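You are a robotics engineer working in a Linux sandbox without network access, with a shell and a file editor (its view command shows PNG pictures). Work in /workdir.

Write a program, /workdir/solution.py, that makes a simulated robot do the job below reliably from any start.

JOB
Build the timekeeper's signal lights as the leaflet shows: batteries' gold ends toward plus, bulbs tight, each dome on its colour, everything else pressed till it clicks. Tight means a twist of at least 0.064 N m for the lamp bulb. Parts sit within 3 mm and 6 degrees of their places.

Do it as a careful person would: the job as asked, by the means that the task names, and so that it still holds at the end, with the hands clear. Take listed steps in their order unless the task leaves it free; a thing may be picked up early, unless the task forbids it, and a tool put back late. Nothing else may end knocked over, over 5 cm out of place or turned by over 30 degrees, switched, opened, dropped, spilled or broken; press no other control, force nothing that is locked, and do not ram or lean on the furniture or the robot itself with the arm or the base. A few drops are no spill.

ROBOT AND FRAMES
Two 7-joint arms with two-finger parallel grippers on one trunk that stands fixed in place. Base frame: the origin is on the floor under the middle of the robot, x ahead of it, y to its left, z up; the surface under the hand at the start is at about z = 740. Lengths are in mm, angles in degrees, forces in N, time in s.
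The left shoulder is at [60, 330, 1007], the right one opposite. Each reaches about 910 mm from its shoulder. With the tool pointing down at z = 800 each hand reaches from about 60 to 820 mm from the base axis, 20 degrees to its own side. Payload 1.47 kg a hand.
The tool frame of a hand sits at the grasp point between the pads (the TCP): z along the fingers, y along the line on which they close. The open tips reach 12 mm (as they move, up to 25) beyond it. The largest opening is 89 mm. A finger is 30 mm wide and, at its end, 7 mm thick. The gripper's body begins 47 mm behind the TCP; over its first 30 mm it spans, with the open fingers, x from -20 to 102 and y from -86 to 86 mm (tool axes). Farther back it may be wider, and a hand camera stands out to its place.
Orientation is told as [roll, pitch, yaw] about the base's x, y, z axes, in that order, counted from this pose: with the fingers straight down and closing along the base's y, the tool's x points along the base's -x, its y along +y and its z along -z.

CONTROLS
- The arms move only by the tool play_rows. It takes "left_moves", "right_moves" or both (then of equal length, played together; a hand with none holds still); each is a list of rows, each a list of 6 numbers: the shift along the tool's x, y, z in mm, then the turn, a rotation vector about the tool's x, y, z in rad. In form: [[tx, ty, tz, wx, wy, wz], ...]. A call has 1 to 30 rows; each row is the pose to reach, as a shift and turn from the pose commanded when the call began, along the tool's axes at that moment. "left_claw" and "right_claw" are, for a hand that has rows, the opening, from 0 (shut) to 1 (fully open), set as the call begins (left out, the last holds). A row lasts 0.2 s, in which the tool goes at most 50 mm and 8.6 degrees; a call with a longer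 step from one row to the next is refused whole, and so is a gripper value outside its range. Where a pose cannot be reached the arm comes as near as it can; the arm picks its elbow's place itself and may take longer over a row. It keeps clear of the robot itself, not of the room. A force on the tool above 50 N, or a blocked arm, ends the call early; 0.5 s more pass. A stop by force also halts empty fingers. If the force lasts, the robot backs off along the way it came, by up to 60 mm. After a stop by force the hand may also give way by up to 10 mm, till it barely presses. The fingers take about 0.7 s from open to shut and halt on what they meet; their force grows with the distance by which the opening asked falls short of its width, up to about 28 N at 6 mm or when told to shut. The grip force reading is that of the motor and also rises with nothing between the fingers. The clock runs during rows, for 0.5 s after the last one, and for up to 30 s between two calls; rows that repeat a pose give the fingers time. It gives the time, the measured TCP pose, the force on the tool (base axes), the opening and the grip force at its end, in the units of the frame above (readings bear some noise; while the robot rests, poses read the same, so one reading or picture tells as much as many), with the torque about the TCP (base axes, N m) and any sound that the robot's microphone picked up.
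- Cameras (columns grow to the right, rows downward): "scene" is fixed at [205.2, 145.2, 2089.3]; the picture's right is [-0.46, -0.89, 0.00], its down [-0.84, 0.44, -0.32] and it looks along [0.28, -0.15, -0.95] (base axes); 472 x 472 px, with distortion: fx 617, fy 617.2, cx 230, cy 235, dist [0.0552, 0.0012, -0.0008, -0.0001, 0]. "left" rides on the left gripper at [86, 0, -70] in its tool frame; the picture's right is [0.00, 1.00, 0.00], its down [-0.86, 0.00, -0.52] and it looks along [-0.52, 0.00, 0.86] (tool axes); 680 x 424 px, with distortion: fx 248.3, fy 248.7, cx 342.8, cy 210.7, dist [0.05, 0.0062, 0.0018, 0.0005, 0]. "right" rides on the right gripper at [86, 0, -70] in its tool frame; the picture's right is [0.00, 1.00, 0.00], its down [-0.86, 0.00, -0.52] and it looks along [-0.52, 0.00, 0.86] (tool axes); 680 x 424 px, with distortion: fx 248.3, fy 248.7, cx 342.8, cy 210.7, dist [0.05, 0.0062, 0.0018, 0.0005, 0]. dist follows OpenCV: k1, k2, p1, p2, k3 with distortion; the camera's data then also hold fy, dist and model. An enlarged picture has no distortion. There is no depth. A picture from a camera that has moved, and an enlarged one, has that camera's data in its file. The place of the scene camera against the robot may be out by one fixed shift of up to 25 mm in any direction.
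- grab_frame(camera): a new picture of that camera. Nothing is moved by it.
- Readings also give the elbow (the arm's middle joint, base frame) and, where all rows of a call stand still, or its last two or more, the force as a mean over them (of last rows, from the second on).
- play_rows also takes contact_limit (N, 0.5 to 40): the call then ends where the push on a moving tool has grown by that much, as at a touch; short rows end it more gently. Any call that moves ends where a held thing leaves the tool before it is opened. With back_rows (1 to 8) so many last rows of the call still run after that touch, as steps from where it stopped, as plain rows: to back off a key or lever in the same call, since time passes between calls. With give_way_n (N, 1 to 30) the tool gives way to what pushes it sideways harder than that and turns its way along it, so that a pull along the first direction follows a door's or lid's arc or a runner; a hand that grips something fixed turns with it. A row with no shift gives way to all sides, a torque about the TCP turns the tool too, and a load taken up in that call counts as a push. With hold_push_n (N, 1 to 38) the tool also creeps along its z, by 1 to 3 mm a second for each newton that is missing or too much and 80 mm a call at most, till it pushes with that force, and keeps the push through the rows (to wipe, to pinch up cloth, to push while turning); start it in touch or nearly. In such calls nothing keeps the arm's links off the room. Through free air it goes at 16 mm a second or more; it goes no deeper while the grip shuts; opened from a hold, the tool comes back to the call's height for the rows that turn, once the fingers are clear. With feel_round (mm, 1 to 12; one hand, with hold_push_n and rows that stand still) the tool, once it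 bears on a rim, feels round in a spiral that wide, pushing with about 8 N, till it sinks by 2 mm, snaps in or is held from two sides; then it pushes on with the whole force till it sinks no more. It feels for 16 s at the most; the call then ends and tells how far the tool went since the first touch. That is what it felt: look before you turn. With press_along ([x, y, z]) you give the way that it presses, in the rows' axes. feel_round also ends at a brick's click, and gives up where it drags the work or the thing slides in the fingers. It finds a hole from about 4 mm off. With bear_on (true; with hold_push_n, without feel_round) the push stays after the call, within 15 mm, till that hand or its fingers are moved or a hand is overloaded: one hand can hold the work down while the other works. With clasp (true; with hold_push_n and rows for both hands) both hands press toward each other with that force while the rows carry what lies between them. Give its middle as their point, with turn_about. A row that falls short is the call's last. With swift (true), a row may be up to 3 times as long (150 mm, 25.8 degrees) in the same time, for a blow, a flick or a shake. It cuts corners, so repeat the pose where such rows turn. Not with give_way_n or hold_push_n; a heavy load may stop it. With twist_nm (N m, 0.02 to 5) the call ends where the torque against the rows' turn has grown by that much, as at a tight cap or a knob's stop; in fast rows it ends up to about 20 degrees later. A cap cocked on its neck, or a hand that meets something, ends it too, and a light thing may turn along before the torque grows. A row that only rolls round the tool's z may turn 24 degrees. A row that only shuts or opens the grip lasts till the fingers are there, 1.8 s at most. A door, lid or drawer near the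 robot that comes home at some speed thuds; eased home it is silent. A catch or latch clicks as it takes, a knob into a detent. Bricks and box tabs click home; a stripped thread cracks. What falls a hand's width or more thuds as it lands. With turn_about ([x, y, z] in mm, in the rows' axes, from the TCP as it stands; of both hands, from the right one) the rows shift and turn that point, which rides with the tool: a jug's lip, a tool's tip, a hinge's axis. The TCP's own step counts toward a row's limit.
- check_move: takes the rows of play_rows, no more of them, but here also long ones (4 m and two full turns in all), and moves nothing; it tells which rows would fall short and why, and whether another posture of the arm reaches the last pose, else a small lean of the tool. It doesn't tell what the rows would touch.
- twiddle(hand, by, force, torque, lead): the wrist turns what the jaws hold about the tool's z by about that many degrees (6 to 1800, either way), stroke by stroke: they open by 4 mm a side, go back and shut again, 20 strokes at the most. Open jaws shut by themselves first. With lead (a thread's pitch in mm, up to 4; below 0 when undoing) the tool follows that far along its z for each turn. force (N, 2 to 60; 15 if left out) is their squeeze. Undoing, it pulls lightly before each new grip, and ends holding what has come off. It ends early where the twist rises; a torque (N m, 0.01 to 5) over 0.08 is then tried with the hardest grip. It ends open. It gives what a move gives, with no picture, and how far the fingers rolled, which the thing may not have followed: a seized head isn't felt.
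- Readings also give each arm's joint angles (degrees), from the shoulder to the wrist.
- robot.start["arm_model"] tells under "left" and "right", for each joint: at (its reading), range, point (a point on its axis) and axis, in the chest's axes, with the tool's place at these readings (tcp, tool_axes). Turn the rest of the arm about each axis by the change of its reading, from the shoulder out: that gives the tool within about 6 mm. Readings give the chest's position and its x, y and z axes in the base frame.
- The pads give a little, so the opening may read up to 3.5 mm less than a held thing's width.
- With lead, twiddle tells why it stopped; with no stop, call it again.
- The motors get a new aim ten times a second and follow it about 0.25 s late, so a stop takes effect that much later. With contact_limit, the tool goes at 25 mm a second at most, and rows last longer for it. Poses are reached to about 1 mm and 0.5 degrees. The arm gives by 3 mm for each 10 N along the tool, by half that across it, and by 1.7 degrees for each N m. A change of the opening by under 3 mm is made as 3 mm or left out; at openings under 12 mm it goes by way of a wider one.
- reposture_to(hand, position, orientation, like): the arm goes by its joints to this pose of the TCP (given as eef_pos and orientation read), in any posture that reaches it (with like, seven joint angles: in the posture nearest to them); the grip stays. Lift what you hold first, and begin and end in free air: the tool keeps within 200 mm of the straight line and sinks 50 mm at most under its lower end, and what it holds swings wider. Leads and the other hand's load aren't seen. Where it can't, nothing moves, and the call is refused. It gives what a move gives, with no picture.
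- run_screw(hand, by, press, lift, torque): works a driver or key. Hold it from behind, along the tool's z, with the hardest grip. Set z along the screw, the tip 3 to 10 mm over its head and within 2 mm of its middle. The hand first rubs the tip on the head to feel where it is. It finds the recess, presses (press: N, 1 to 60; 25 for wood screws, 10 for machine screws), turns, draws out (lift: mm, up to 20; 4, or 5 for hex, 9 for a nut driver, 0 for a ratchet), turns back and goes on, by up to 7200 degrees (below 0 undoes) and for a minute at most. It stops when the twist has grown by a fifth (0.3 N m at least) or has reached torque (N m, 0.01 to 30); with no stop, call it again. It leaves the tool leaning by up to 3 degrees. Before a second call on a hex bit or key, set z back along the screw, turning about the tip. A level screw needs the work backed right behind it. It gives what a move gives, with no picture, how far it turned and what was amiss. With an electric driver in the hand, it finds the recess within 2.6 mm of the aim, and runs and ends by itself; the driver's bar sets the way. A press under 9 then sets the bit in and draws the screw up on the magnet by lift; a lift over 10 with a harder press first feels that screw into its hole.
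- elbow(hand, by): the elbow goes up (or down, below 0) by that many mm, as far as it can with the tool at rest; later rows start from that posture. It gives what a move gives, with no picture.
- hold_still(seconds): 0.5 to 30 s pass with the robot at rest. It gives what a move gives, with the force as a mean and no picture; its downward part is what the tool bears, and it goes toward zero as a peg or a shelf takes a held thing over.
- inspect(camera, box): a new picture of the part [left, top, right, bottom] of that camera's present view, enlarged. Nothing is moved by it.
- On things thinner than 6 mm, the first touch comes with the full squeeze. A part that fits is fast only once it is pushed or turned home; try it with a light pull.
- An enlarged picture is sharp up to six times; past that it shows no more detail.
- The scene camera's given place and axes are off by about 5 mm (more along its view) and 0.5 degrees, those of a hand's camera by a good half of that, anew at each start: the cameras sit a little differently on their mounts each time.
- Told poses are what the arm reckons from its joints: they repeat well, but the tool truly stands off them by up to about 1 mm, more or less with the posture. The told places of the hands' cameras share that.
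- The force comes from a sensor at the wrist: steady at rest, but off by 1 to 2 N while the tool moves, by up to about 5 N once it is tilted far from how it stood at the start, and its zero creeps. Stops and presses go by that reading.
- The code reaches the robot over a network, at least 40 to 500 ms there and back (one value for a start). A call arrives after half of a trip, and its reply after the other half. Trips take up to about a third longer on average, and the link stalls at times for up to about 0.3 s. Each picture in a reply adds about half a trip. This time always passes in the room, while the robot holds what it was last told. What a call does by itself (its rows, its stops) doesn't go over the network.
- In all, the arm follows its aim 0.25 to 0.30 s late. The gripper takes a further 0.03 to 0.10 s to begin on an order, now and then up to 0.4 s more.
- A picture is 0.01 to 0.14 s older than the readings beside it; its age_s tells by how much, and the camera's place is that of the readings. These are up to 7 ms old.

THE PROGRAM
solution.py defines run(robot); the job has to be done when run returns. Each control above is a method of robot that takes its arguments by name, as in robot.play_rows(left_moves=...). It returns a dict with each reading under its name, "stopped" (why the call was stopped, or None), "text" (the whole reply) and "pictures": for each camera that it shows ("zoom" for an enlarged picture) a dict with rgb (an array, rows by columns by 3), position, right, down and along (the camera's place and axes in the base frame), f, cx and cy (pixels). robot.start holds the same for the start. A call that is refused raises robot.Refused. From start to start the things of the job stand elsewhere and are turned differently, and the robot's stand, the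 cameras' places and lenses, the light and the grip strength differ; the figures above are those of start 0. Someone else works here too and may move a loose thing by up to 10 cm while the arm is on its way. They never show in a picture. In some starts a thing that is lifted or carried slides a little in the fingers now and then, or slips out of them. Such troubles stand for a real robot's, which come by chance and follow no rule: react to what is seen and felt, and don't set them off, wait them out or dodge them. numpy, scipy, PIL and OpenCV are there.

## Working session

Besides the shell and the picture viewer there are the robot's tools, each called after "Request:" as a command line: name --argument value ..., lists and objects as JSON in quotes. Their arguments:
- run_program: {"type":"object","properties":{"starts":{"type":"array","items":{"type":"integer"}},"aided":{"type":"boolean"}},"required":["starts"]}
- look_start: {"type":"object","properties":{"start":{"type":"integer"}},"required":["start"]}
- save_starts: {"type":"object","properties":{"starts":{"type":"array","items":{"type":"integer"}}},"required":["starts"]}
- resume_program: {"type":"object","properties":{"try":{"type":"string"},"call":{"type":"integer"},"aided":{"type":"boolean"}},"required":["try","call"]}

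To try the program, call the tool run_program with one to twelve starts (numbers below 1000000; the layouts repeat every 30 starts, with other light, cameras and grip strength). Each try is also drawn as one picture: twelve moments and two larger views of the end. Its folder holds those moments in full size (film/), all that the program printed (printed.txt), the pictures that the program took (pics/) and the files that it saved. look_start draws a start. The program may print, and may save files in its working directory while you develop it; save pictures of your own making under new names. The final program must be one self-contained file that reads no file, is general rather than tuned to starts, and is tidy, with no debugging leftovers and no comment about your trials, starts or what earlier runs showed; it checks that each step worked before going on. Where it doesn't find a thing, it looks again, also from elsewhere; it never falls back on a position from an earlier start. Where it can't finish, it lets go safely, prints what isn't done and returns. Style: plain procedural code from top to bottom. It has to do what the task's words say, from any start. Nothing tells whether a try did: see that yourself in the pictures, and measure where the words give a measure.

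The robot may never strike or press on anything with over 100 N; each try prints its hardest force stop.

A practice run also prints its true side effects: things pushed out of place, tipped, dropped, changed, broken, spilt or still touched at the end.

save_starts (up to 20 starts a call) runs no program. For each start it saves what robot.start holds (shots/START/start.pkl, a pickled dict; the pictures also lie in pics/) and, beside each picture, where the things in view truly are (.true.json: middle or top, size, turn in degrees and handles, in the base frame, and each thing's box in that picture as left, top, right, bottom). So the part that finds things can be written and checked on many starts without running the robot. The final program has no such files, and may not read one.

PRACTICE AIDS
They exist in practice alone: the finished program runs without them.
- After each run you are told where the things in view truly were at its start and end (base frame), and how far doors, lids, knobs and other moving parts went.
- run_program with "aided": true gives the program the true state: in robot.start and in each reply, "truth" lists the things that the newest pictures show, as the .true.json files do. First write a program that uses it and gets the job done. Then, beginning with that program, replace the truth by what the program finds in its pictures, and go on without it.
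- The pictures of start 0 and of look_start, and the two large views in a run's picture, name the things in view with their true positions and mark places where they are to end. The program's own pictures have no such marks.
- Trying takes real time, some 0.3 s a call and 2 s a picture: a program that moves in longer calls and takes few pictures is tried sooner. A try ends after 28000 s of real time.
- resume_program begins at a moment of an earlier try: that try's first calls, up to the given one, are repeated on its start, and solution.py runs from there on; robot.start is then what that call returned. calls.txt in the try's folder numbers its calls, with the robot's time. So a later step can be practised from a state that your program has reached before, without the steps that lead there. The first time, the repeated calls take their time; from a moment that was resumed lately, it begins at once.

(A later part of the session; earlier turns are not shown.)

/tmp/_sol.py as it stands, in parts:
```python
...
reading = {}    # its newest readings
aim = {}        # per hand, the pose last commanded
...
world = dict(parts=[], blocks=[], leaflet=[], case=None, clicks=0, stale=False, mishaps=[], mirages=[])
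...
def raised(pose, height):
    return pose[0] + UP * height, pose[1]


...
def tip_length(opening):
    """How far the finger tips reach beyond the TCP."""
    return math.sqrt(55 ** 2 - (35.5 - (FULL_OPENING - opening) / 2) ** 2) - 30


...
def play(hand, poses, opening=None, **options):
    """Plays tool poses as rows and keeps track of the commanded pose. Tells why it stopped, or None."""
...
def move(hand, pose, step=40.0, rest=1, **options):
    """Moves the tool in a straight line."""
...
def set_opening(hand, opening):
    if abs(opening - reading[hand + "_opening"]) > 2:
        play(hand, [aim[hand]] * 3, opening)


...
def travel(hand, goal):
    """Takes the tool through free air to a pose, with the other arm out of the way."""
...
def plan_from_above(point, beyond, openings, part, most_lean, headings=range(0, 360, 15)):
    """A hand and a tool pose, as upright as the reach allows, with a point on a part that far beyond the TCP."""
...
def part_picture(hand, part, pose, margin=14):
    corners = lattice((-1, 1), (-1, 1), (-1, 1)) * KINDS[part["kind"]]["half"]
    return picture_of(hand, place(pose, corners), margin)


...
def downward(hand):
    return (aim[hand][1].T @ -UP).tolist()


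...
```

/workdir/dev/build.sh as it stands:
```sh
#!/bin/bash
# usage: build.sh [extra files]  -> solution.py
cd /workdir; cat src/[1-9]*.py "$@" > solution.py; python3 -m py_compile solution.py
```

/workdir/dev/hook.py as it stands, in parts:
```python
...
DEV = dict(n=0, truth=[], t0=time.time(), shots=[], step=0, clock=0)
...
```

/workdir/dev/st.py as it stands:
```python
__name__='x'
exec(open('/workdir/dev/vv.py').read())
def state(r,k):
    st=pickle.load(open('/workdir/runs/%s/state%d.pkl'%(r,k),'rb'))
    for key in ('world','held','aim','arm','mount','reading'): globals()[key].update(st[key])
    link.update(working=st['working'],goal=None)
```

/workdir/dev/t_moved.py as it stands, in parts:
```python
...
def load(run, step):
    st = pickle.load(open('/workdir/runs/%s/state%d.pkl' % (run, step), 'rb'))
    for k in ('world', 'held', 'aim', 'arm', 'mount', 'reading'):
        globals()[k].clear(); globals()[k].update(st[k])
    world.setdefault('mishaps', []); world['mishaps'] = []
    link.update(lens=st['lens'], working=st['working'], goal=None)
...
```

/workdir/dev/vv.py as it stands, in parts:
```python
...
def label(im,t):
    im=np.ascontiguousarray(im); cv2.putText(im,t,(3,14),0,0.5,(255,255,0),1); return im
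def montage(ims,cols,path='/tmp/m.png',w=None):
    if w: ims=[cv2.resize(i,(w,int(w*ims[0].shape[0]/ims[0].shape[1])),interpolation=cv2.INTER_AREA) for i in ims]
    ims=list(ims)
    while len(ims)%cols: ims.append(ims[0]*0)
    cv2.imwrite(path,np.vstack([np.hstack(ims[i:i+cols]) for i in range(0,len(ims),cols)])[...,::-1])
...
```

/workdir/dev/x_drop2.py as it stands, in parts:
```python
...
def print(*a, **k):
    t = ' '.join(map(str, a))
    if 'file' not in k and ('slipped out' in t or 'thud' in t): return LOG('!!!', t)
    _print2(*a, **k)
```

Request:
run_program --starts '[2046,2047,2048,2049,2050,2051,2052,2053,2054,2055,2056,2057]'

```text
start 2046: the program ran to its end; ended at 1044 s after 488 calls; force stops 0; side effects: none; picture: runs/048_start2046/film.png
truly, at the start (base frame, mm): signal case middle [596.0, 138.0, 769.0], turned -92.0 degrees; lamp reflector middle [708.0, -100.0, 748.0], turned 14.0 degrees; lamp reflector middle [439.0, 28.0, 748.0], turned 61.0 degrees; lamp reflector middle [569.0, -151.0, 748.0], turned -124.0 degrees; thick battery middle [428.0, 221.0, 753.0], turned -146.0 degrees; thick battery middle [672.0, 344.0, 753.0], turned -155.0 degrees; battery cover middle [691.0, 454.0, 756.0], turned 134.0 degrees; lamp bulb middle [419.0, -131.0, 752.0], turned -172.0 degrees; lamp bulb middle [534.0, -237.0, 752.0], turned 16.0 degrees; lamp bulb middle [734.0, 20.0, 752.0], turned -67.0 degrees; green dome middle [412.0, 124.0, 767.0], turned 29.0 degrees; amber dome middle [742.0, 115.0, 767.0], turned -104.0 degrees; red dome middle [735.0, 251.0, 767.0], turned 112.0 degrees; button cap middle [457.0, 440.0, 750.0], turned -44.0 degrees; battery rest middle [548.0, 328.0, 745.0], turned -90.0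 degrees; bulb holder middle [583.0, -57.0, 750.0], turned -90.0 degrees
truly, at the end (base frame, mm): signal case middle [596.0, 138.0, 769.0], turned -92.0 degrees; lamp reflector middle [627.0, 54.0, 786.0], turned -94.0 degrees; lamp reflector middle [630.0, 136.0, 786.0], turned -1.0 degrees; lamp reflector middle [632.0, 218.0, 786.0], turned 161.0 degrees; thick battery middle [554.0, 216.0, 793.0], turned -92.0 degrees; thick battery middle [553.0, 162.0, 793.0], turned -92.0 degrees; battery cover middle [553.0, 189.0, 795.0], turned -92.0 degrees; lamp bulb middle [630.0, 136.0, 809.0], turned 173.0 degrees; green dome middle [632.0, 218.0, 812.0], turned 62.0 degrees; amber dome middle [630.0, 136.0, 812.0], turned -115.0 degrees; red dome middle [627.0, 54.0, 812.0], turned -161.0 degrees; button cap middle [549.0, 64.0, 792.0], turned 163.0 degrees; blue club t-shirt middle [438.0, 834.0, 781.0], its own corners (two of the hem, then the upper outer ends) [[302.0, 878.0, 742.0], [438.0, 852.0, 741.0], [352.0, 757.0, 743.0], [368.0, 913.0, 741.0]], the middle of its top edge [578.0, 825.0, 749.0], 13% lying open
[0/37] Setback: the battery is not between the fingers
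[12/487] end clock 1044 real 1352

start 2047: the program ran to its end; ended at 1194 s after 509 calls; force stops 0; side effects: none; picture: runs/048_start2047/film.png
truly, at the start (base frame, mm): signal case middle [598.0, 1.0, 769.0], turned -90.0 degrees; lamp reflector middle [393.0, -304.0, 748.0], turned 87.0 degrees; lamp reflector middle [457.0, -46.0, 748.0], turned 101.0 degrees; lamp reflector middle [780.0, -356.0, 748.0], turned -96.0 degrees; thick battery middle [700.0, 228.0, 753.0], turned 175.0 degrees; thick battery middle [422.0, 155.0, 753.0], turned -126.0 degrees; battery cover middle [719.0, 337.0, 756.0], turned 68.0 degrees; lamp bulb middle [767.0, -182.0, 752.0], turned -128.0 degrees; lamp bulb middle [440.0, 76.0, 752.0], turned 48.0 degrees; lamp bulb middle [693.0, -312.0, 752.0], turned -4.0 degrees; green dome middle [754.0, 151.0, 767.0], turned -29.0 degrees; amber dome middle [464.0, -188.0, 767.0], turned -60.0 degrees; red dome middle [738.0, -86.0, 767.0], turned -167.0 degrees; button cap middle [427.0, 296.0, 750.0], turned -100.0 degrees; bulb holder middle [633.0, -207.0, 750.0], turned -90.0 degrees; battery rest middle [598.0, 178.0, 745.0], turned -90.0 degrees
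truly, at the end (base frame, mm): signal case middle [598.0, 1.0, 769.0], turned -90.0 degrees; lamp reflector middle [632.0, -81.0, 786.0], turned -45.0 degrees; lamp reflector middle [632.0, 83.0, 786.0], turned 9.0 degrees; lamp reflector middle [632.0, 1.0, 786.0], turned -163.0 degrees; thick battery middle [554.0, 79.0, 793.0], turned -91.0 degrees; thick battery middle [554.0, 24.0, 793.0], turned -90.0 degrees; battery cover middle [554.0, 52.0, 795.0], turned -90.0 degrees; lamp bulb middle [632.0, 83.0, 809.0], turned 174.0 degrees; lamp bulb middle [632.0, 1.0, 809.0], turned 115.0 degrees; green dome middle [632.0, 83.0, 812.0], turned 59.0 degrees; amber dome middle [632.0, 1.0, 812.0], turned -121.0 degrees; red dome middle [632.0, -81.0, 812.0], turned -144.0 degrees; button cap middle [554.0, -73.0, 792.0], turned 152.0 degrees; blue club t-shirt middle [488.0, 684.0, 781.0], its own corners (two of the hem, then the upper outer ends) [[352.0, 728.0, 742.0], [488.0, 702.0, 741.0], [402.0, 607.0, 743.0], [418.0, 763.0, 741.0]], the middle of its top edge [628.0, 675.0, 749.0], 13% lying open
[12/508] end clock 1194 real 1501

start 2048: the program ran to its end; ended at 985 s after 505 calls; force stops 0; side effects: none; picture: runs/048_start2048/film.png
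truly, at the start (base frame, mm): signal case middle [562.0, 177.0, 769.0], turned -178.0 degrees; lamp reflector middle [619.0, -144.0, 748.0], turned 84.0 degrees; lamp reflector middle [666.0, -214.0, 748.0], turned 80.0 degrees; lamp reflector middle [546.0, -155.0, 748.0], turned -23.0 degrees; thick battery middle [568.0, 62.0, 753.0], turned 170.0 degrees; thick battery middle [696.0, 492.0, 753.0], turned -7.0 degrees; battery cover middle [586.0, 520.0, 756.0], turned -71.0 degrees; lamp bulb middle [760.0, -137.0, 752.0], turned -11.0 degrees; lamp bulb middle [765.0, -55.0, 752.0], turned 131.0 degrees; lamp bulb middle [546.0, -250.0, 752.0], turned 136.0 degrees; green dome middle [434.0, 23.0, 767.0], turned -73.0 degrees; amber dome middle [654.0, 33.0, 767.0], turned 57.0 degrees; red dome middle [795.0, 368.0, 767.0], turned -5.0 degrees; button cap middle [659.0, 417.0, 750.0], turned 75.0 degrees; battery rest middle [598.0, 328.0, 745.0], turned -90.0 degrees; bulb holder middle [633.0, -57.0, 750.0], turned -90.0 degrees
truly, at the end (base frame, mm): signal case middle [562.0, 176.0, 769.0], turned -178.0 degrees; lamp reflector middle [481.0, 140.0, 786.0], turned 58.0 degrees; thick battery middle [583.0, 221.0, 793.0], turned -178.0 degrees; thick battery middle [638.0, 223.0, 793.0], turned -178.0 degrees; battery cover middle [610.0, 222.0, 795.0], turned -178.0 degrees; lamp bulb middle [563.0, 142.0, 809.0], turned 179.0 degrees; lamp bulb middle [481.0, 140.0, 809.0], turned -137.0 degrees; green dome middle [645.0, 145.0, 812.0], turned -74.0 degrees; amber dome middle [563.0, 142.0, 812.0], turned -134.0 degrees; red dome middle [481.0, 140.0, 812.0], turned -118.0 degrees; button cap middle [485.0, 218.0, 792.0], turned 156.0 degrees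; blue club t-shirt middle [488.0, 834.0, 781.0], its own corners (two of the hem, then the upper outer ends) [[352.0, 878.0, 742.0], [488.0, 853.0, 741.0], [402.0, 757.0, 743.0], [418.0, 913.0, 741.0]], the middle of its top edge [628.0, 825.0, 749.0], 13% lying open
[0/47] Setback: the fingers did not close on the battery
[1/83] pluck battery False
[1/83] drag battery
[12/502] end clock 985 real 1317

start 2049: the program ran to its end; ended at 1263 s after 580 calls; force stops 0; side effects: none; picture: runs/048_start2049/film.png
truly, at the start (base frame, mm): signal case middle [673.0, 83.0, 769.0], turned -90.0 degrees; lamp reflector middle [555.0, -49.0, 748.0], turned 83.0 degrees; lamp reflector middle [811.0, 21.0, 748.0], turned 80.0 degrees; lamp reflector middle [639.0, -276.0, 748.0], turned 150.0 degrees; thick battery middle [598.0, 473.0, 753.0], turned 123.0 degrees; thick battery middle [513.0, 249.0, 753.0], turned 161.0 degrees; battery cover middle [665.0, 378.0, 756.0], turned 20.0 degrees; lamp bulb middle [529.0, 141.0, 752.0], turned 145.0 degrees; lamp bulb middle [822.0, -78.0, 752.0], turned -68.0 degrees; lamp bulb middle [488.0, -157.0, 752.0], turned -157.0 degrees; green dome middle [454.0, 85.0, 767.0], turned 86.0 degrees; amber dome middle [751.0, -244.0, 767.0], turned 166.0 degrees; red dome middle [915.0, 339.0, 767.0], turned -174.0 degrees; button cap middle [752.0, 302.0, 750.0], turned -5.0 degrees; bulb holder middle [683.0, -107.0, 750.0], turned -90.0 degrees; battery rest middle [648.0, 278.0, 745.0], turned -90.0 degrees
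truly, at the end (base frame, mm): signal case middle [673.0, 83.0, 769.0], turned -90.0 degrees; lamp reflector middle [707.0, 165.0, 786.0], turned 143.0 degrees; lamp reflector middle [707.0, 1.0, 786.0], turned 64.0 degrees; lamp reflector middle [707.0, 82.0, 786.0], turned -179.0 degrees; thick battery middle [629.0, 160.0, 793.0], turned -90.0 degrees; thick battery middle [629.0, 106.0, 793.0], turned -90.0 degrees; battery cover middle [629.0, 133.0, 795.0], turned -90.0 degrees; lamp bulb middle [707.0, 83.0, 809.0], turned -174.0 degrees; lamp bulb middle [707.0, 165.0, 809.0], turned 160.0 degrees; green dome middle [707.0, 165.0, 812.0], turned 74.0 degrees; amber dome middle [707.0, 83.0, 812.0], turned -113.0 degrees; red dome middle [707.0, 1.0, 812.0], turned -141.0 degrees; button cap middle [629.0, 8.0, 792.0], turned -138.0 degrees; blue club t-shirt middle [538.0, 784.0, 781.0], its own corners (two of the hem, then the upper outer ends) [[402.0, 828.0, 742.0], [538.0, 802.0, 741.0], [452.0, 707.0, 743.0], [468.0, 863.0, 741.0]], the middle of its top edge [678.0, 775.0, 749.0], 13% lying open
[1/73] Setback: the battery is not between the fingers
[9/381] pluck bulb True
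[12/580] end clock 1263 real 1616

start 2050: the program ran to its end; ended at 1166 s after 498 calls; force stops 0; side effects: none; picture: runs/048_start2050/film.png
truly, at the start (base frame, mm): signal case middle [590.0, 42.0, 769.0], turned -91.0 degrees; lamp reflector middle [788.0, -304.0, 748.0], turned 94.0 degrees; lamp reflector middle [552.0, -323.0, 748.0], turned -147.0 degrees; lamp reflector middle [727.0, -173.0, 748.0], turned 110.0 degrees; thick battery middle [409.0, 249.0, 753.0], turned -39.0 degrees; thick battery middle [412.0, 22.0, 753.0], turned 55.0 degrees; battery cover middle [628.0, 326.0, 756.0], turned -9.0 degrees; lamp bulb middle [421.0, -86.0, 752.0], turned 20.0 degrees; lamp bulb middle [439.0, -165.0, 752.0], turned 74.0 degrees; lamp bulb middle [603.0, -237.0, 752.0], turned 47.0 degrees; green dome middle [740.0, 11.0, 767.0], turned 13.0 degrees; amber dome middle [743.0, 154.0, 767.0], turned -94.0 degrees; red dome middle [370.0, 145.0, 767.0], turned 16.0 degrees; button cap middle [513.0, 338.0, 750.0], turned 145.0 degrees; bulb holder middle [583.0, -157.0, 750.0], turned -90.0 degrees; battery rest middle [548.0, 228.0, 745.0], turned -90.0 degrees
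truly, at the end (base frame, mm): signal case middle [590.0, 42.0, 769.0], turned -91.0 degrees; lamp reflector middle [625.0, 124.0, 786.0], turned 138.0 degrees; lamp reflector middle [624.0, 41.0, 786.0], turned -115.0 degrees; lamp reflector middle [623.0, -39.0, 786.0], turned 79.0 degrees; thick battery middle [546.0, 66.0, 793.0], turned -91.0 degrees; thick battery middle [547.0, 120.0, 793.0], turned -91.0 degrees; battery cover middle [546.0, 93.0, 795.0], turned -91.0 degrees; lamp bulb middle [623.0, -40.0, 809.0], turned -126.0 degrees; lamp bulb middle [624.0, 42.0, 809.0], turned -144.0 degrees; lamp bulb middle [625.0, 124.0, 809.0], turned -129.0 degrees; green dome middle [625.0, 124.0, 812.0], turned 59.0 degrees; amber dome middle [624.0, 42.0, 812.0], turned -105.0 degrees; red dome middle [623.0, -40.0, 812.0], turned -151.0 degrees; button cap middle [545.0, -32.0, 792.0], turned 113.0 degrees; blue club t-shirt middle [438.0, 734.0, 781.0], its own corners (two of the hem, then the upper outer ends) [[302.0, 778.0, 742.0], [438.0, 752.0, 741.0], [352.0, 657.0, 743.0], [368.0, 813.0, 741.0]], the middle of its top edge [578.0, 725.0, 749.0], 13% lying open
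[5/198] Setback: the fingers did not close on the reflector
[12/494] end clock 1166 real 1462

start 2051: the program ran to its end; ended at 1151 s after 485 calls; force stops 0; side effects: none; picture: runs/048_start2051/film.png
truly, at the start (base frame, mm): signal case middle [638.0, 44.0, 769.0], turned -91.0 degrees; lamp reflector middle [615.0, -300.0, 748.0], turned 66.0 degrees; lamp reflector middle [710.0, -345.0, 748.0], turned -39.0 degrees; lamp reflector middle [791.0, -86.0, 748.0], turned 129.0 degrees; thick battery middle [544.0, 321.0, 753.0], turned 180.0 degrees; thick battery middle [791.0, 116.0, 753.0], turned 170.0 degrees; battery cover middle [761.0, 315.0, 756.0], turned -27.0 degrees; lamp bulb middle [490.0, -145.0, 752.0], turned 115.0 degrees; lamp bulb middle [382.0, -97.0, 752.0], turned -19.0 degrees; lamp bulb middle [501.0, 118.0, 752.0], turned -89.0 degrees; green dome middle [782.0, -182.0, 767.0], turned 130.0 degrees; amber dome middle [400.0, 19.0, 767.0], turned 64.0 degrees; red dome middle [624.0, 437.0, 767.0], turned 161.0 degrees; button cap middle [470.0, 206.0, 750.0], turned 76.0 degrees; bulb holder middle [633.0, -157.0, 750.0], turned -90.0 degrees; battery rest middle [609.0, 260.0, 745.0], turned -71.0 degrees
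truly, at the end (base frame, mm): signal case middle [638.0, 43.0, 769.0], turned -91.0 degrees; lamp reflector middle [674.0, 125.0, 786.0], turned 113.0 degrees; lamp reflector middle [672.0, 43.0, 786.0], turned -83.0 degrees; thick battery middle [596.0, 122.0, 793.0], turned -91.0 degrees; thick battery middle [594.0, 67.0, 793.0], turned -91.0 degrees; battery cover middle [595.0, 94.0, 795.0], turned -91.0 degrees; lamp bulb middle [672.0, 43.0, 809.0], turned -141.0 degrees; lamp bulb middle [670.0, -39.0, 809.0], turned -145.0 degrees; lamp bulb middle [674.0, 125.0, 809.0], turned 169.0 degrees; green dome middle [674.0, 125.0, 812.0], turned -174.0 degrees; amber dome middle [672.0, 43.0, 812.0], turned -121.0 degrees; red dome middle [670.0, -39.0, 812.0], turned -136.0 degrees; button cap middle [593.0, -31.0, 792.0], turned -94.0 degrees; blue club t-shirt middle [488.0, 734.0, 781.0], its own corners (two of the hem, then the upper outer ends) [[352.0, 778.0, 742.0], [488.0, 753.0, 741.0], [402.0, 657.0, 743.0], [418.0, 813.0, 741.0]], the middle of its top edge [628.0, 725.0, 749.0], 13% lying open
[12/482] end clock 1151 real 1464

start 2052: the program ran to its end; ended at 1232 s after 581 calls; force stops 0; side effects: none; picture: runs/048_start2052/film.png
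truly, at the start (base frame, mm): signal case middle [573.0, -17.0, 769.0], turned -90.0 degrees; lamp reflector middle [741.0, -211.0, 748.0], turned 153.0 degrees; lamp reflector middle [527.0, -279.0, 748.0], turned 49.0 degrees; lamp reflector middle [606.0, -287.0, 748.0], turned 115.0 degrees; thick battery middle [401.0, 249.0, 753.0], turned 119.0 degrees; thick battery middle [479.0, 245.0, 753.0], turned 176.0 degrees; battery cover middle [679.0, 268.0, 756.0], turned 5.0 degrees; lamp bulb middle [502.0, -346.0, 752.0], turned 19.0 degrees; lamp bulb middle [392.0, 7.0, 752.0], turned 22.0 degrees; lamp bulb middle [738.0, -352.0, 752.0], turned 12.0 degrees; green dome middle [727.0, -98.0, 767.0], turned 23.0 degrees; amber dome middle [416.0, -228.0, 767.0], turned 30.0 degrees; red dome middle [708.0, 41.0, 767.0], turned 27.0 degrees; button cap middle [413.0, -78.0, 750.0], turned -54.0 degrees; bulb holder middle [583.0, -207.0, 750.0], turned -90.0 degrees; battery rest middle [548.0, 178.0, 745.0], turned -90.0 degrees
truly, at the end (base frame, mm): signal case middle [571.0, -18.0, 769.0], turned -91.0 degrees; lamp reflector middle [605.0, -101.0, 786.0], turned 33.0 degrees; lamp reflector middle [606.0, -19.0, 786.0], turned 3.0 degrees; lamp reflector middle [606.0, 64.0, 786.0], turned -136.0 degrees; thick battery middle [528.0, 5.0, 793.0], turned -90.0 degrees; thick battery middle [528.0, 60.0, 793.0], turned -91.0 degrees; battery cover middle [528.0, 32.0, 795.0], turned 89.0 degrees; lamp bulb middle [605.0, -100.0, 809.0], turned -148.0 degrees; lamp bulb middle [606.0, 64.0, 809.0], turned 156.0 degrees; lamp bulb middle [605.0, -18.0, 809.0], turned -154.0 degrees; green dome middle [606.0, 64.0, 812.0], turned 45.0 degrees;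 amber dome middle [605.0, -18.0, 812.0], turned -36.0 degrees; red dome middle [605.0, -100.0, 812.0], turned -35.0 degrees; button cap middle [527.0, -93.0, 792.0], turned -87.0 degrees; blue club t-shirt middle [438.0, 684.0, 781.0], its own corners (two of the hem, then the upper outer ends) [[302.0, 728.0, 742.0], [438.0, 702.0, 741.0], [352.0, 607.0, 743.0], [368.0, 763.0, 741.0]], the middle of its top edge [578.0, 675.0, 749.0], 13% lying open
[0/41] Setback: the battery is not between the fingers
[2/105] Setback: the cover has slipped out
[12/574] end clock 1232 real 1591

start 2053: the program ran to its end; ended at 1211 s after 533 calls; force stops 0; side effects: none; picture: runs/048_start2053/film.png
truly, at the start (base frame, mm): signal case middle [623.0, -67.0, 769.0], turned -90.0 degrees; lamp reflector middle [478.0, -277.0, 748.0], turned 162.0 degrees; lamp reflector middle [393.0, -321.0, 748.0], turned -139.0 degrees; lamp reflector middle [763.0, -39.0, 748.0], turned -166.0 degrees; thick battery middle [431.0, 130.0, 753.0], turned -57.0 degrees; thick battery middle [740.0, 233.0, 753.0], turned -141.0 degrees; battery cover middle [463.0, 218.0, 756.0], turned 13.0 degrees; lamp bulb middle [764.0, -220.0, 752.0], turned -129.0 degrees; lamp bulb middle [444.0, -90.0, 752.0], turned 171.0 degrees; lamp bulb middle [666.0, -472.0, 752.0], turned 117.0 degrees; green dome middle [620.0, -353.0, 767.0], turned -26.0 degrees; amber dome middle [801.0, -371.0, 767.0], turned 25.0 degrees; red dome middle [721.0, 155.0, 767.0], turned -89.0 degrees; button cap middle [491.0, 48.0, 750.0], turned 179.0 degrees; bulb holder middle [633.0, -257.0, 750.0], turned -90.0 degrees; battery rest middle [598.0, 128.0, 745.0], turned -90.0 degrees
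truly, at the end (base frame, mm): signal case middle [622.0, -67.0, 769.0], turned -90.0 degrees; lamp reflector middle [657.0, 15.0, 786.0], turned -165.0 degrees; lamp reflector middle [657.0, -68.0, 786.0], turned 114.0 degrees; lamp reflector middle [657.0, -150.0, 786.0], turned 179.0 degrees; thick battery middle [579.0, -44.0, 793.0], turned -90.0 degrees; thick battery middle [579.0, 10.0, 793.0], turned -90.0 degrees; battery cover middle [579.0, -17.0, 795.0], turned -90.0 degrees; lamp bulb middle [656.0, -149.0, 809.0], turned -169.0 degrees; lamp bulb middle [656.0, -67.0, 809.0], turned 82.0 degrees; lamp bulb middle [657.0, 15.0, 809.0], turned -150.0 degrees; green dome middle [657.0, 15.0, 812.0], turned 60.0 degrees; amber dome middle [656.0, -67.0, 812.0], turned -60.0 degrees; red dome middle [656.0, -149.0, 812.0], turned -165.0 degrees; button cap middle [578.0, -142.0, 792.0], turned 130.0 degrees; blue club t-shirt middle [488.0, 634.0, 781.0], its own corners (two of the hem, then the upper outer ends) [[352.0, 678.0, 742.0], [488.0, 652.0, 741.0], [402.0, 557.0, 743.0], [418.0, 713.0, 741.0]], the middle of its top edge [628.0, 625.0, 749.0], 13% lying open
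[1/80] Setback: the battery has slipped out
[12/532] end clock 1211 real 1548

start 2054: the program ran to its end; ended at 979 s after 471 calls; force stops 0; side effects: none; picture: runs/048_start2054/film.png
truly, at the start (base frame, mm): signal case middle [584.0, -25.0, 769.0], turned -89.0 degrees; lamp reflector middle [718.0, -332.0, 748.0], turned -92.0 degrees; lamp reflector middle [737.0, -219.0, 748.0], turned 70.0 degrees; lamp reflector middle [541.0, -299.0, 748.0], turned 17.0 degrees; thick battery middle [434.0, 221.0, 753.0], turned 80.0 degrees; thick battery middle [711.0, 53.0, 753.0], turned 117.0 degrees; battery cover middle [758.0, 272.0, 756.0], turned 78.0 degrees; lamp bulb middle [619.0, -432.0, 752.0], turned -93.0 degrees; lamp bulb middle [316.0, -89.0, 752.0], turned 169.0 degrees; lamp bulb middle [447.0, -278.0, 752.0], turned -107.0 degrees; green dome middle [717.0, -20.0, 773.0], turned -176.0 degrees; amber dome middle [720.0, -135.0, 773.0], turned 172.0 degrees; red dome middle [437.0, 21.0, 767.0], turned 127.0 degrees; button cap middle [485.0, 273.0, 750.0], turned -176.0 degrees; bulb holder middle [583.0, -207.0, 750.0], turned -90.0 degrees; battery rest middle [548.0, 178.0, 745.0], turned -90.0 degrees
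truly, at the end (base frame, mm): signal case middle [584.0, -25.0, 769.0], turned -89.0 degrees; lamp reflector middle [618.0, -25.0, 786.0], turned -164.0 degrees; lamp reflector middle [617.0, 57.0, 786.0], turned -154.0 degrees; lamp reflector middle [620.0, -107.0, 786.0], turned -72.0 degrees; thick battery middle [538.0, 51.0, 793.0], turned -88.0 degrees; thick battery middle [540.0, -4.0, 793.0], turned -88.0 degrees; battery cover middle [539.0, 24.0, 795.0], turned 91.0 degrees; lamp bulb middle [620.0, -107.0, 809.0], turned -146.0 degrees; lamp bulb middle [616.0, 57.0, 809.0], turned -142.0 degrees; lamp bulb middle [618.0, -25.0, 809.0], turned -141.0 degrees; green dome middle [616.0, 57.0, 812.0], turned -171.0 degrees; amber dome middle [618.0, -25.0, 812.0], turned 7.0 degrees; red dome middle [620.0, -107.0, 812.0], turned -164.0 degrees; button cap middle [542.0, -101.0, 792.0], turned 124.0 degrees; blue club t-shirt middle [438.0, 684.0, 781.0], its own corners (two of the hem, then the upper outer ends) [[302.0, 728.0, 742.0], [438.0, 702.0, 741.0], [352.0, 607.0, 743.0], [368.0, 763.0, 741.0]], the middle of its top edge [578.0, 675.0, 749.0], 13% lying open
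[2/105] Setback: the cover is not between the fingers
[12/470] end clock 979 real 1305

start 2055: the program ran to its end; ended at 1033 s after 480 calls; force stops 0; side effects: none; picture: runs/048_start2055/film.png
truly, at the start (base frame, mm): signal case middle [573.0, -67.0, 769.0], turned -90.0 degrees; lamp reflector middle [471.0, -437.0, 748.0], turned -60.0 degrees; lamp reflector middle [448.0, -214.0, 748.0], turned 1.0 degrees; lamp reflector middle [724.0, -55.0, 748.0], turned -128.0 degrees; thick battery middle [467.0, 221.0, 753.0], turned 115.0 degrees; thick battery middle [412.0, -91.0, 753.0], turned -121.0 degrees; battery cover middle [613.0, 306.0, 756.0], turned -6.0 degrees; lamp bulb middle [349.0, -283.0, 752.0], turned -72.0 degrees; lamp bulb middle [289.0, -187.0, 752.0], turned 108.0 degrees; lamp bulb middle [694.0, -377.0, 752.0], turned 175.0 degrees; green dome middle [619.0, 220.0, 767.0], turned -31.0 degrees; amber dome middle [722.0, -206.0, 767.0], turned -17.0 degrees; red dome middle [414.0, 58.0, 767.0], turned 140.0 degrees; button cap middle [740.0, 241.0, 750.0], turned 70.0 degrees; battery rest middle [548.0, 128.0, 745.0], turned -90.0 degrees; bulb holder middle [583.0, -257.0, 750.0], turned -90.0 degrees
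truly, at the end (base frame, mm): signal case middle [573.0, -67.0, 769.0], turned -90.0 degrees; lamp reflector middle [608.0, -149.0, 786.0], turned 23.0 degrees; thick battery middle [529.0, -44.0, 793.0], turned -90.0 degrees; thick battery middle [529.0, 10.0, 793.0], turned -90.0 degrees; battery cover middle [529.0, -17.0, 795.0], turned -90.0 degrees; green dome middle [607.0, 15.0, 812.0], turned 60.0 degrees; amber dome middle [607.0, -67.0, 812.0], turned -76.0 degrees; red dome middle [607.0, -149.0, 812.0], turned -61.0 degrees; button cap middle [529.0, -142.0, 792.0], turned -4.0 degrees; blue club t-shirt middle [438.0, 634.0, 781.0], its own corners (two of the hem, then the upper outer ends) [[302.0, 678.0, 742.0], [438.0, 652.0, 741.0], [352.0, 557.0, 743.0], [368.0, 713.0, 741.0]], the middle of its top edge [578.0, 625.0, 749.0], 13% lying open
[5/194] Setback: the fingers did not close on the reflector
[12/475] end clock 1033 real 1383

start 2056: the program ran to its end; ended at 1043 s after 483 calls; force stops 0; side effects: none; picture: runs/048_start2056/film.png
truly, at the start (base frame, mm): signal case middle [623.0, -17.0, 769.0], turned -90.0 degrees; lamp reflector middle [384.0, -195.0, 748.0], turned 21.0 degrees; lamp reflector middle [468.0, -111.0, 748.0], turned 8.0 degrees; lamp reflector middle [691.0, -374.0, 748.0], turned -112.0 degrees; thick battery middle [596.0, 233.0, 753.0], turned 20.0 degrees; thick battery middle [436.0, 40.0, 753.0], turned 94.0 degrees; battery cover middle [746.0, 355.0, 756.0], turned -79.0 degrees; lamp bulb middle [614.0, -369.0, 752.0], turned -58.0 degrees; lamp bulb middle [495.0, -8.0, 752.0], turned 94.0 degrees; lamp bulb middle [436.0, -44.0, 752.0], turned 22.0 degrees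; green dome middle [786.0, 11.0, 773.0], turned -167.0 degrees; amber dome middle [819.0, -257.0, 767.0], turned 0.0 degrees; red dome middle [751.0, 183.0, 767.0], turned -61.0 degrees; button cap middle [418.0, 180.0, 750.0], turned 134.0 degrees; bulb holder middle [633.0, -207.0, 750.0], turned -90.0 degrees; battery rest middle [598.0, 178.0, 745.0], turned -90.0 degrees
truly, at the end (base frame, mm): signal case middle [623.0, -17.0, 769.0], turned -90.0 degrees; lamp reflector middle [657.0, -100.0, 786.0], turned 160.0 degrees; lamp reflector middle [658.0, 64.0, 786.0], turned -101.0 degrees; lamp reflector middle [657.0, -18.0, 786.0], turned 138.0 degrees; thick battery middle [579.0, 5.0, 793.0], turned -90.0 degrees; thick battery middle [579.0, 60.0, 793.0], turned -90.0 degrees; battery cover middle [579.0, 33.0, 795.0], turned -90.0 degrees; lamp bulb middle [657.0, 65.0, 809.0], turned -138.0 degrees; lamp bulb middle [657.0, -99.0, 809.0], turned -157.0 degrees; lamp bulb middle [657.0, -17.0, 809.0], turned 172.0 degrees; green dome middle [657.0, 65.0, 812.0], turned -167.0 degrees; amber dome middle [657.0, -17.0, 812.0], turned -59.0 degrees; red dome middle [657.0, -99.0, 812.0], turned -150.0 degrees; button cap middle [579.0, -92.0, 792.0], turned -91.0 degrees; blue club t-shirt middle [488.0, 684.0, 781.0], its own corners (two of the hem, then the upper outer ends) [[352.0, 728.0, 742.0], [488.0, 702.0, 741.0], [402.0, 607.0, 743.0], [418.0, 763.0, 741.0]], the middle of its top edge [628.0, 675.0, 749.0], 13% lying open
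[6/217] Setback: the fingers did not close on the reflector
[12/482] end clock 1043 real 1387

start 2057: the program ran to its end; ended at 1138 s after 490 calls; force stops 0; side effects: none; picture: runs/048_start2057/film.png
truly, at the start (base frame, mm): signal case middle [574.0, -67.0, 769.0], turned -89.0 degrees; lamp reflector middle [372.0, -363.0, 748.0], turned 25.0 degrees; lamp reflector middle [699.0, -411.0, 748.0], turned -104.0 degrees; lamp reflector middle [453.0, -203.0, 748.0], turned 177.0 degrees; thick battery middle [720.0, 138.0, 753.0], turned 118.0 degrees; thick battery middle [424.0, 132.0, 753.0], turned -88.0 degrees; battery cover middle [607.0, 330.0, 756.0], turned 167.0 degrees; lamp bulb middle [342.0, -209.0, 752.0], turned 132.0 degrees; lamp bulb middle [433.0, -273.0, 752.0], turned -163.0 degrees; lamp bulb middle [528.0, -410.0, 752.0], turned 113.0 degrees; green dome middle [708.0, -119.0, 773.0], turned -177.0 degrees; amber dome middle [727.0, -223.0, 767.0], turned -42.0 degrees; red dome middle [382.0, -72.0, 767.0], turned -41.0 degrees; button cap middle [646.0, 241.0, 750.0], turned -29.0 degrees; battery rest middle [548.0, 128.0, 745.0], turned -90.0 degrees; bulb holder middle [583.0, -257.0, 750.0], turned -90.0 degrees
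truly, at the end (base frame, mm): signal case middle [573.0, -67.0, 769.0], turned -89.0 degrees; lamp reflector middle [608.0, -67.0, 786.0], turned -176.0 degrees; lamp reflector middle [607.0, 15.0, 786.0], turned 75.0 degrees; thick battery middle [529.0, -45.0, 793.0], turned -89.0 degrees; thick battery middle [528.0, 9.0, 793.0], turned -89.0 degrees; battery cover middle [529.0, -18.0, 795.0], turned 90.0 degrees; lamp bulb middle [609.0, -149.0, 809.0], turned -129.0 degrees; lamp bulb middle [606.0, 15.0, 809.0], turned -152.0 degrees; lamp bulb middle [607.0, -67.0, 809.0], turned -143.0 degrees; green dome middle [606.0, 15.0, 812.0], turned 68.0 degrees; amber dome middle [607.0, -67.0, 812.0], turned -102.0 degrees; red dome middle [609.0, -149.0, 812.0], turned -165.0 degrees; button cap middle [530.0, -143.0, 792.0], turned -149.0 degrees; blue club t-shirt middle [438.0, 634.0, 781.0], its own corners (two of the hem, then the upper outer ends) [[302.0, 678.0, 742.0], [438.0, 652.0, 741.0], [352.0, 557.0, 743.0], [368.0, 713.0, 741.0]], the middle of its top edge [578.0, 625.0, 749.0], 13% lying open
[0/46] Setback: the battery has slipped out
[12/489] end clock 1138 real 1443
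```

```bash
cd /workdir; grep -c "leant\|thud\|crack\|REFUSED" runs/048*/log.txt; grep -h "leant\|thud\|crack" runs/048*/log.txt | cut -c1-250; grep -h REFUSED runs/048*/log.txt | cut -c1-140 | sort | uniq -c | sort -rn | head -5; for r in runs/048*; do echo $r snaps $(grep -c "snap\|click" $r/log.txt) tight $(grep -c "holds_twist play.*stopped" $r/log.txt) maxF $(python - <<E
import re,numpy as np
F=[np.linalg.norm([float(x) for x in m.split()]) for m in re.findall(r' F\[(.*?)\]',open('$r/log.txt').read())]
print('%.0f'%max(F))
E
); done
```

```text
runs/048_start2046/log.txt:1
runs/048_start2047/log.txt:1
runs/048_start2048/log.txt:3
runs/048_start2049/log.txt:0
runs/048_start2050/log.txt:4
runs/048_start2051/log.txt:3
runs/048_start2052/log.txt:7
runs/048_start2053/log.txt:1
runs/048_start2054/log.txt:1
runs/048_start2055/log.txt:5
runs/048_start2056/log.txt:1
runs/048_start2057/log.txt:1
      1   #548+ reposture_to REFUSED it found no way there; nothing moved {'hand': 'right', 'position': [523.9451723893419, 191.9175217276587, 986.2
      1   #487+ reposture_to REFUSED it found no way there; nothing moved {'hand': 'right', 'position': [610.30299634754, -23.2140170973027, 999.965
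      1   #487+ reposture_to REFUSED it found no way there; nothing moved {'hand': 'right', 'position': [507.8568533713394, 198.57900271053882, 983.
      1   #468+ reposture_to REFUSED it found no way there; nothing moved {'hand': 'right', 'position': [615.087383099591, -44.81523652330384, 949.9
      1   #463+ reposture_to REFUSED it found no way there; nothing moved {'hand': 'right', 'position': [599.3731943042824, -151.3114860210348, 950.
runs/048_start2046 snaps 7 tight 3 maxF 27
runs/048_start2047 snaps 7 tight 3 maxF 39
runs/048_start2048 snaps 7 tight 3 maxF 29
runs/048_start2049 snaps 7 tight 3 maxF 38
runs/048_start2050 snaps 7 tight 3 maxF 28
runs/048_start2051 snaps 7 tight 3 maxF 27
runs/048_start2052 snaps 7 tight 3 maxF 28
runs/048_start2053 snaps 7 tight 3 maxF 37
runs/048_start2054 snaps 7 tight 3 maxF 27
runs/048_start2055 snaps 7 tight 3 maxF 27
runs/048_start2056 snaps 7 tight 3 maxF 26
runs/048_start2057 snaps 7 tight 3 maxF 38
```

View /workdir/runs/048_start2055/film.png

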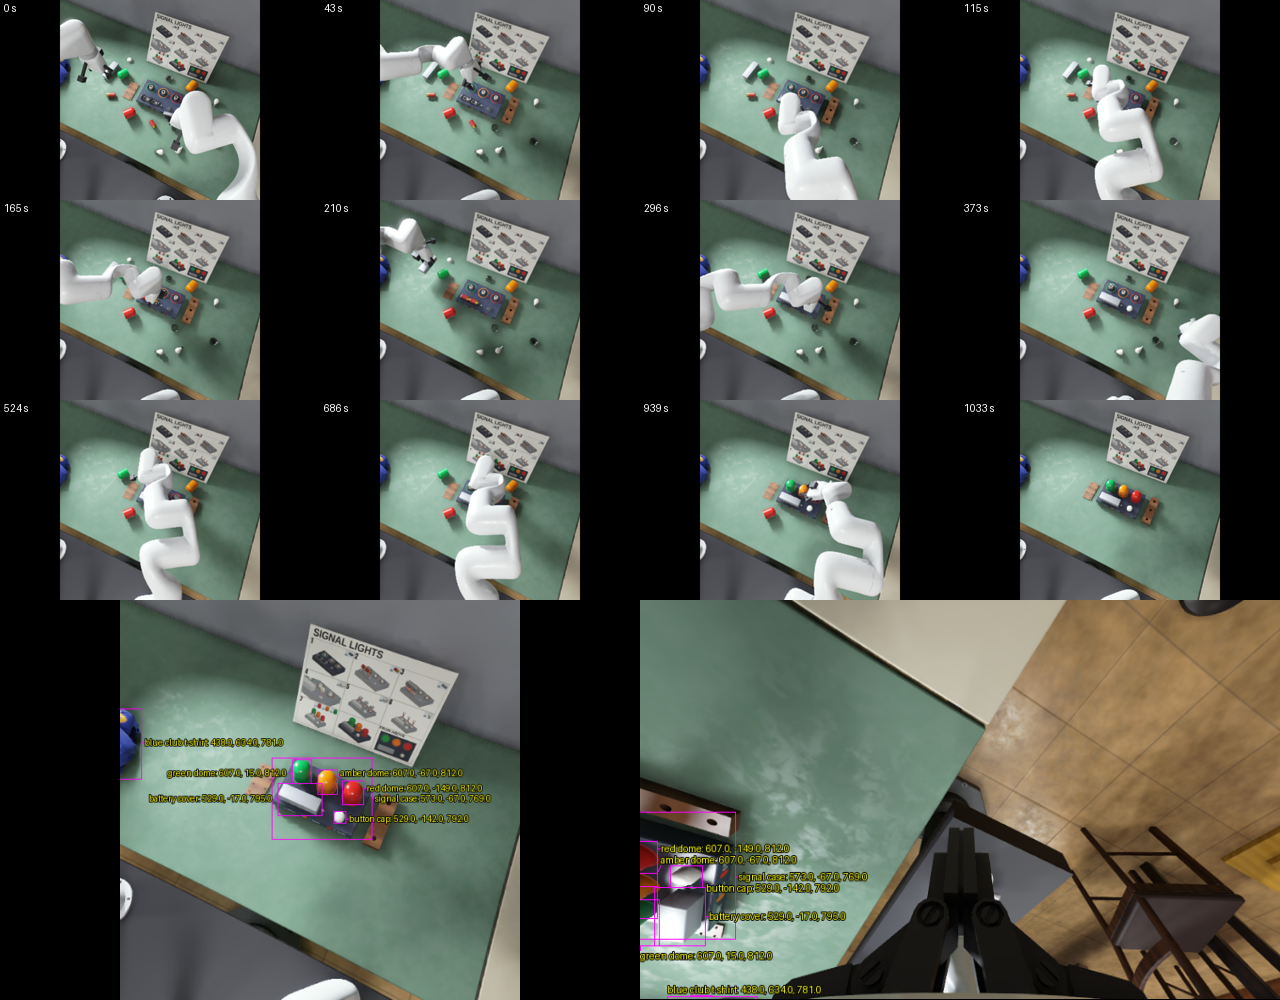

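```bash
cd /workdir; ls pics | head; ls runs | head -12; ls runs/001*/pics 2>/dev/null | head -20; ls /tmp/*.png | head -40; cat dev/x_tight.py | head -30
```

```text
003_start0
004_start0
005_start0
006_start0
007_start0
008_start0
009_start0
010_start0
011_start0
012_start0
013_start0
014_start1
/tmp/a.png
/tmp/b.png
/tmp/m.png
/tmp/m1.png
/tmp/m2.png
/tmp/s2.png
/tmp/s21.png
# measures the torque needed to undo a bulb right after the normal tightening
def _tz(hand, n=2):
    v = []
    for _ in range(n):
        call('hold_still', seconds=0.5); v.append(reading[hand + '_ft_torque'][2])
    return np.mean(v)
_ht = holds_twist
def holds_twist(hand):
    ok = _ht(hand)
    if ok:
        z0 = _tz(hand, 3)
        play(hand, [aim[hand]] * 4, 0)
        z1 = _tz(hand, 3); force = reading[hand + '_finger_force']
        p, R = aim[hand]; out = []
        for ang in (-0.5, -1, -1.5, -2, -3, -4, -6, -8, -12, -16, -20, -26, -32):
            play(hand, [(p, R @ turn(UP, ang))] * 3)
            out.append(_tz(hand))
        print('grip %.0f open %.3f gripped %.3f undoing (from open)' % (force, z0, z1), ' '.join('%.3f' % (z0 - x) for x in out))
        play(hand, [aim[hand]] * 4, 42)
    return ok
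def run(robot):
    begin(robot); get_bearings()
    for k in (7, 9): carry_out(*STEPS[k])
```

```bash
cd /workdir; ls runs/003_start0 runs/003_start0/pics runs/004_start0/pics 2>/dev/null | head -60; cat > /tmp/t.py <<'E'
exec(open('/workdir/dev/st.py').read())
import glob
ims=[]
for f in sorted(glob.glob('/workdir/runs/048_start2055/v*.pkl'))[:6]:
    d=pickle.load(open(f,'rb')); ims.append(label(cv2.imdecode(d['view']['png'],1),str(d['n'])))
montage(ims,3,w=450)
E
python /tmp/t.py
```

```text
runs/003_start0:
calls.txt
film
film.png
pics
printed.txt
solution.py

runs/003_start0/pics:
000_left.json
000_left.png
000_right.json
000_right.png
000_scene.json
000_scene.png
001_zoom.json
001_zoom.png
002_zoom.json
002_zoom.png
003_zoom.json
003_zoom.png
004_zoom.json
004_zoom.png
005_zoom.json
005_zoom.png
006_zoom.json
006_zoom.png
007_zoom.json
007_zoom.png
008_zoom.json
008_zoom.png
009_zoom.json
009_zoom.png

runs/004_start0/pics:
000_left.json
000_left.png
000_right.json
000_right.png
000_scene.json
000_scene.png
003_right.json
003_right.png
004_zoom.json
004_zoom.png
007_right.json
007_right.png
008_zoom.json
008_zoom.png
010_right.json
010_right.png
011_zoom.json
011_zoom.png
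012_zoom.json
012_zoom.png
```

View /tmp/m.png

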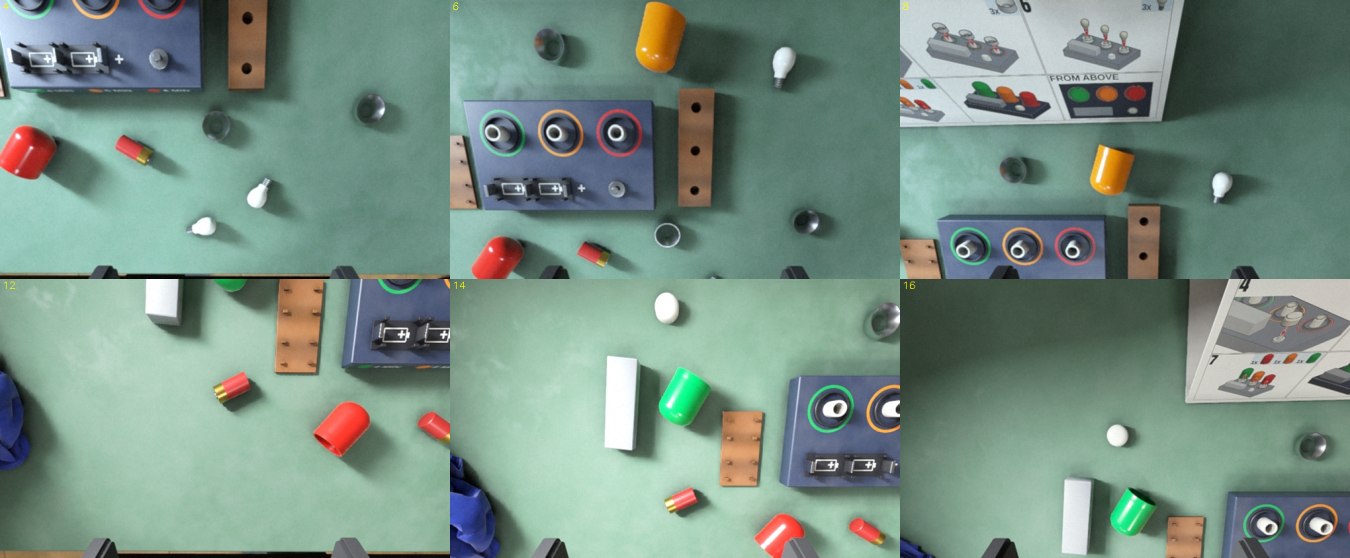

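```bash
cd /workdir; grep -il "reflector" runs/00*/printed.txt runs/01[0-3]*/printed.txt; grep -n -i "refl" runs/00[5-9]*/printed.txt runs/01[0-3]*/printed.txt | cut -c1-200 | head -30; grep -n "STEP" runs/048_start2055/log.txt; awk '/^STEP 4/,/^STEP 5/' runs/048_start2055/log.txt | tail -16 | cut -c1-230
```

```text
runs/003_start0/printed.txt
runs/004_start0/printed.txt
runs/007_start0/printed.txt
runs/008_start0/printed.txt
runs/009_start0/printed.txt
runs/013_start0/printed.txt
runs/007_start0/printed.txt:102:   TRUTH lamp reflector [619.0, 28.0, 786.0] 133.0 0 case [583.0, -53.0, 769.0] -91.0
runs/008_start0/printed.txt:37:   TRUTH lamp reflector [618.0, 29.0, 786.0] 127.0 0 case [583.0, -53.0, 769.0] -91.0
runs/008_start0/printed.txt:57:   TRUTH lamp reflector [744.0, -224.0, 748.0] 76.0 0 case [583.0, -53.0, 769.0] -91.0
runs/008_start0/printed.txt:77:   TRUTH lamp reflector [617.0, -54.0, 786.0] 76.0 0 case [583.0, -53.0, 769.0] -91.0
runs/009_start0/printed.txt:30:   TRUTH lamp reflector [617.0, -136.0, 786.0] 140.0 0 case [583.0, -53.0, 769.0] -91.0
runs/013_start0/printed.txt:13:   TRUTH lamp reflector [616.0, -135.0, 786.0] 76.0 0 case [583.0, -53.0, 769.0] -91.0
runs/013_start0/printed.txt:41:   TRUTH lamp reflector [615.0, -136.0, 786.0] 132.0 0 case [583.0, -53.0, 769.0] -91.0
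24:STEP 0 battery red and gold call 32 real 147
80:STEP 1 battery red and gold call 62 real 215
139:STEP 2 cover white call 95 real 276
197:STEP 3 cap white call 127 real 343
255:STEP 4 reflector metal call 159 real 418
306:STEP 5 reflector metal call 184 real 493
374:STEP 6 reflector metal call 222 real 593
423:STEP 7 bulb grey call 245 real 649
478:STEP 8 bulb grey call 284 real 796
539:STEP 9 bulb grey call 319 real 941
593:STEP 10 dome green call 357 real 1084
660:STEP 11 dome amber call 398 real 1197
726:STEP 12 dome red call 438 real 1294
    fit fit_in_hand reflector d[1.5 1.1 2.5] rot 0.4 edge 0.44 seen 1.00 
    fit fit_in_hand reflector d[-0.4  0.   1.2] rot 9.4 edge 0.68 seen 1.00 
    fit fit_in_hand reflector d[ 0.4 -0.1  0.8] rot 6.1 edge 0.70 seen 1.00 
    fit fit_in_hand reflector d[2.1 0.  2.4] rot 0.1 edge 0.76 seen 1.00 
    fit fit_in_hand reflector d[ 1.8  0.2 -0.9] rot 10.9 edge 0.41 seen 1.00 
    fit fit_in_hand reflector d[ 1.9 -0.1 -2.9] rot 8.6 edge 0.78 seen 1.00 
    fit fit_in_hand reflector d[-1.4  0.  -1.3] rot 3.3 edge 0.61 seen 1.00 
  #179 338s set_in_seat/line_up play r [607.4  12.  846.3] F[-0.1 -0.1  0. ] op 40.0   J33,41,-2,78,2,60,120
  #180 344s bring/set_in_seat play r [607.4  13.  811.7] F[-0.4  1.6  0.4] op 39.6 {'contact_limit': 5} ['stopped in row 25 (right hand): the force on the tool changed by as much as was asked; the commanded pose now '] J32,43,0,79
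    height over -2.4
    height over -2.4
  #181 346s set_in_seat/let_go play r [607.4  13.1 811.7] F[0.1 0.1 0. ] op 54.7   J32,43,0,79,1,56,121
  #182 348s set_in_seat/let_go play r [607.8  13.2 857.5] F[ 0.   0.1 -0.1] op 54.7   J32,40,0,77,1,62,121
    case ok=True d[0.2 0. ] dyaw 0.02 
    fit shows_in_seat reflector d[ 0.2 -0.8 -1.6] rot 0.6 edge 0.80 seen 1.00 
STEP 5 reflector metal call 184 real 493
```

```bash
cd /workdir; cat > dev/x_refl.py <<'E'

# presses a seated reflector on both sides of its rim and listens for a click
RESUME=('048_start2055',5,5)
_r0=run
def run(robot):
    _r0(robot)
    part=[p for p in world['parts'] if p['seat'] and p['kind']=='reflector'][0]
    hand,pose=plan_from_above(raised(part['pose'],8)[0],tip_length(31),[31],part,4)
    set_opening(hand,31); travel(hand,raised(pose,50)); world['clicks']=0
    move(hand,raised(pose,10),step=8); move(hand,raised(pose,-3),step=1,contact_limit=4)
    print('touch z',reading[hand+'_eef_pos'][2]-pose[0][2],reading[hand+'_ft_force'])
    for force in (3,15,27,38,38,3):
        play(hand,[aim[hand]]*12,hold_push_n=force,press_along=downward(hand))
        print('push',force,'z %.1f'%(reading[hand+'_eef_pos'][2]-pose[0][2]),reading[hand+'_ft_force'],'clicks',world['clicks'])
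    move(hand,raised(aim[hand],50),step=10)
    # then a light pull
    part_picture(hand,part,part['pose']); print([(t['name'],t['centre']) for t in DEV['truth'] if 'refl' in t['name']])
E
dev/build.sh dev/hook.py dev/x_refl.py
```

```text
(no output)
```

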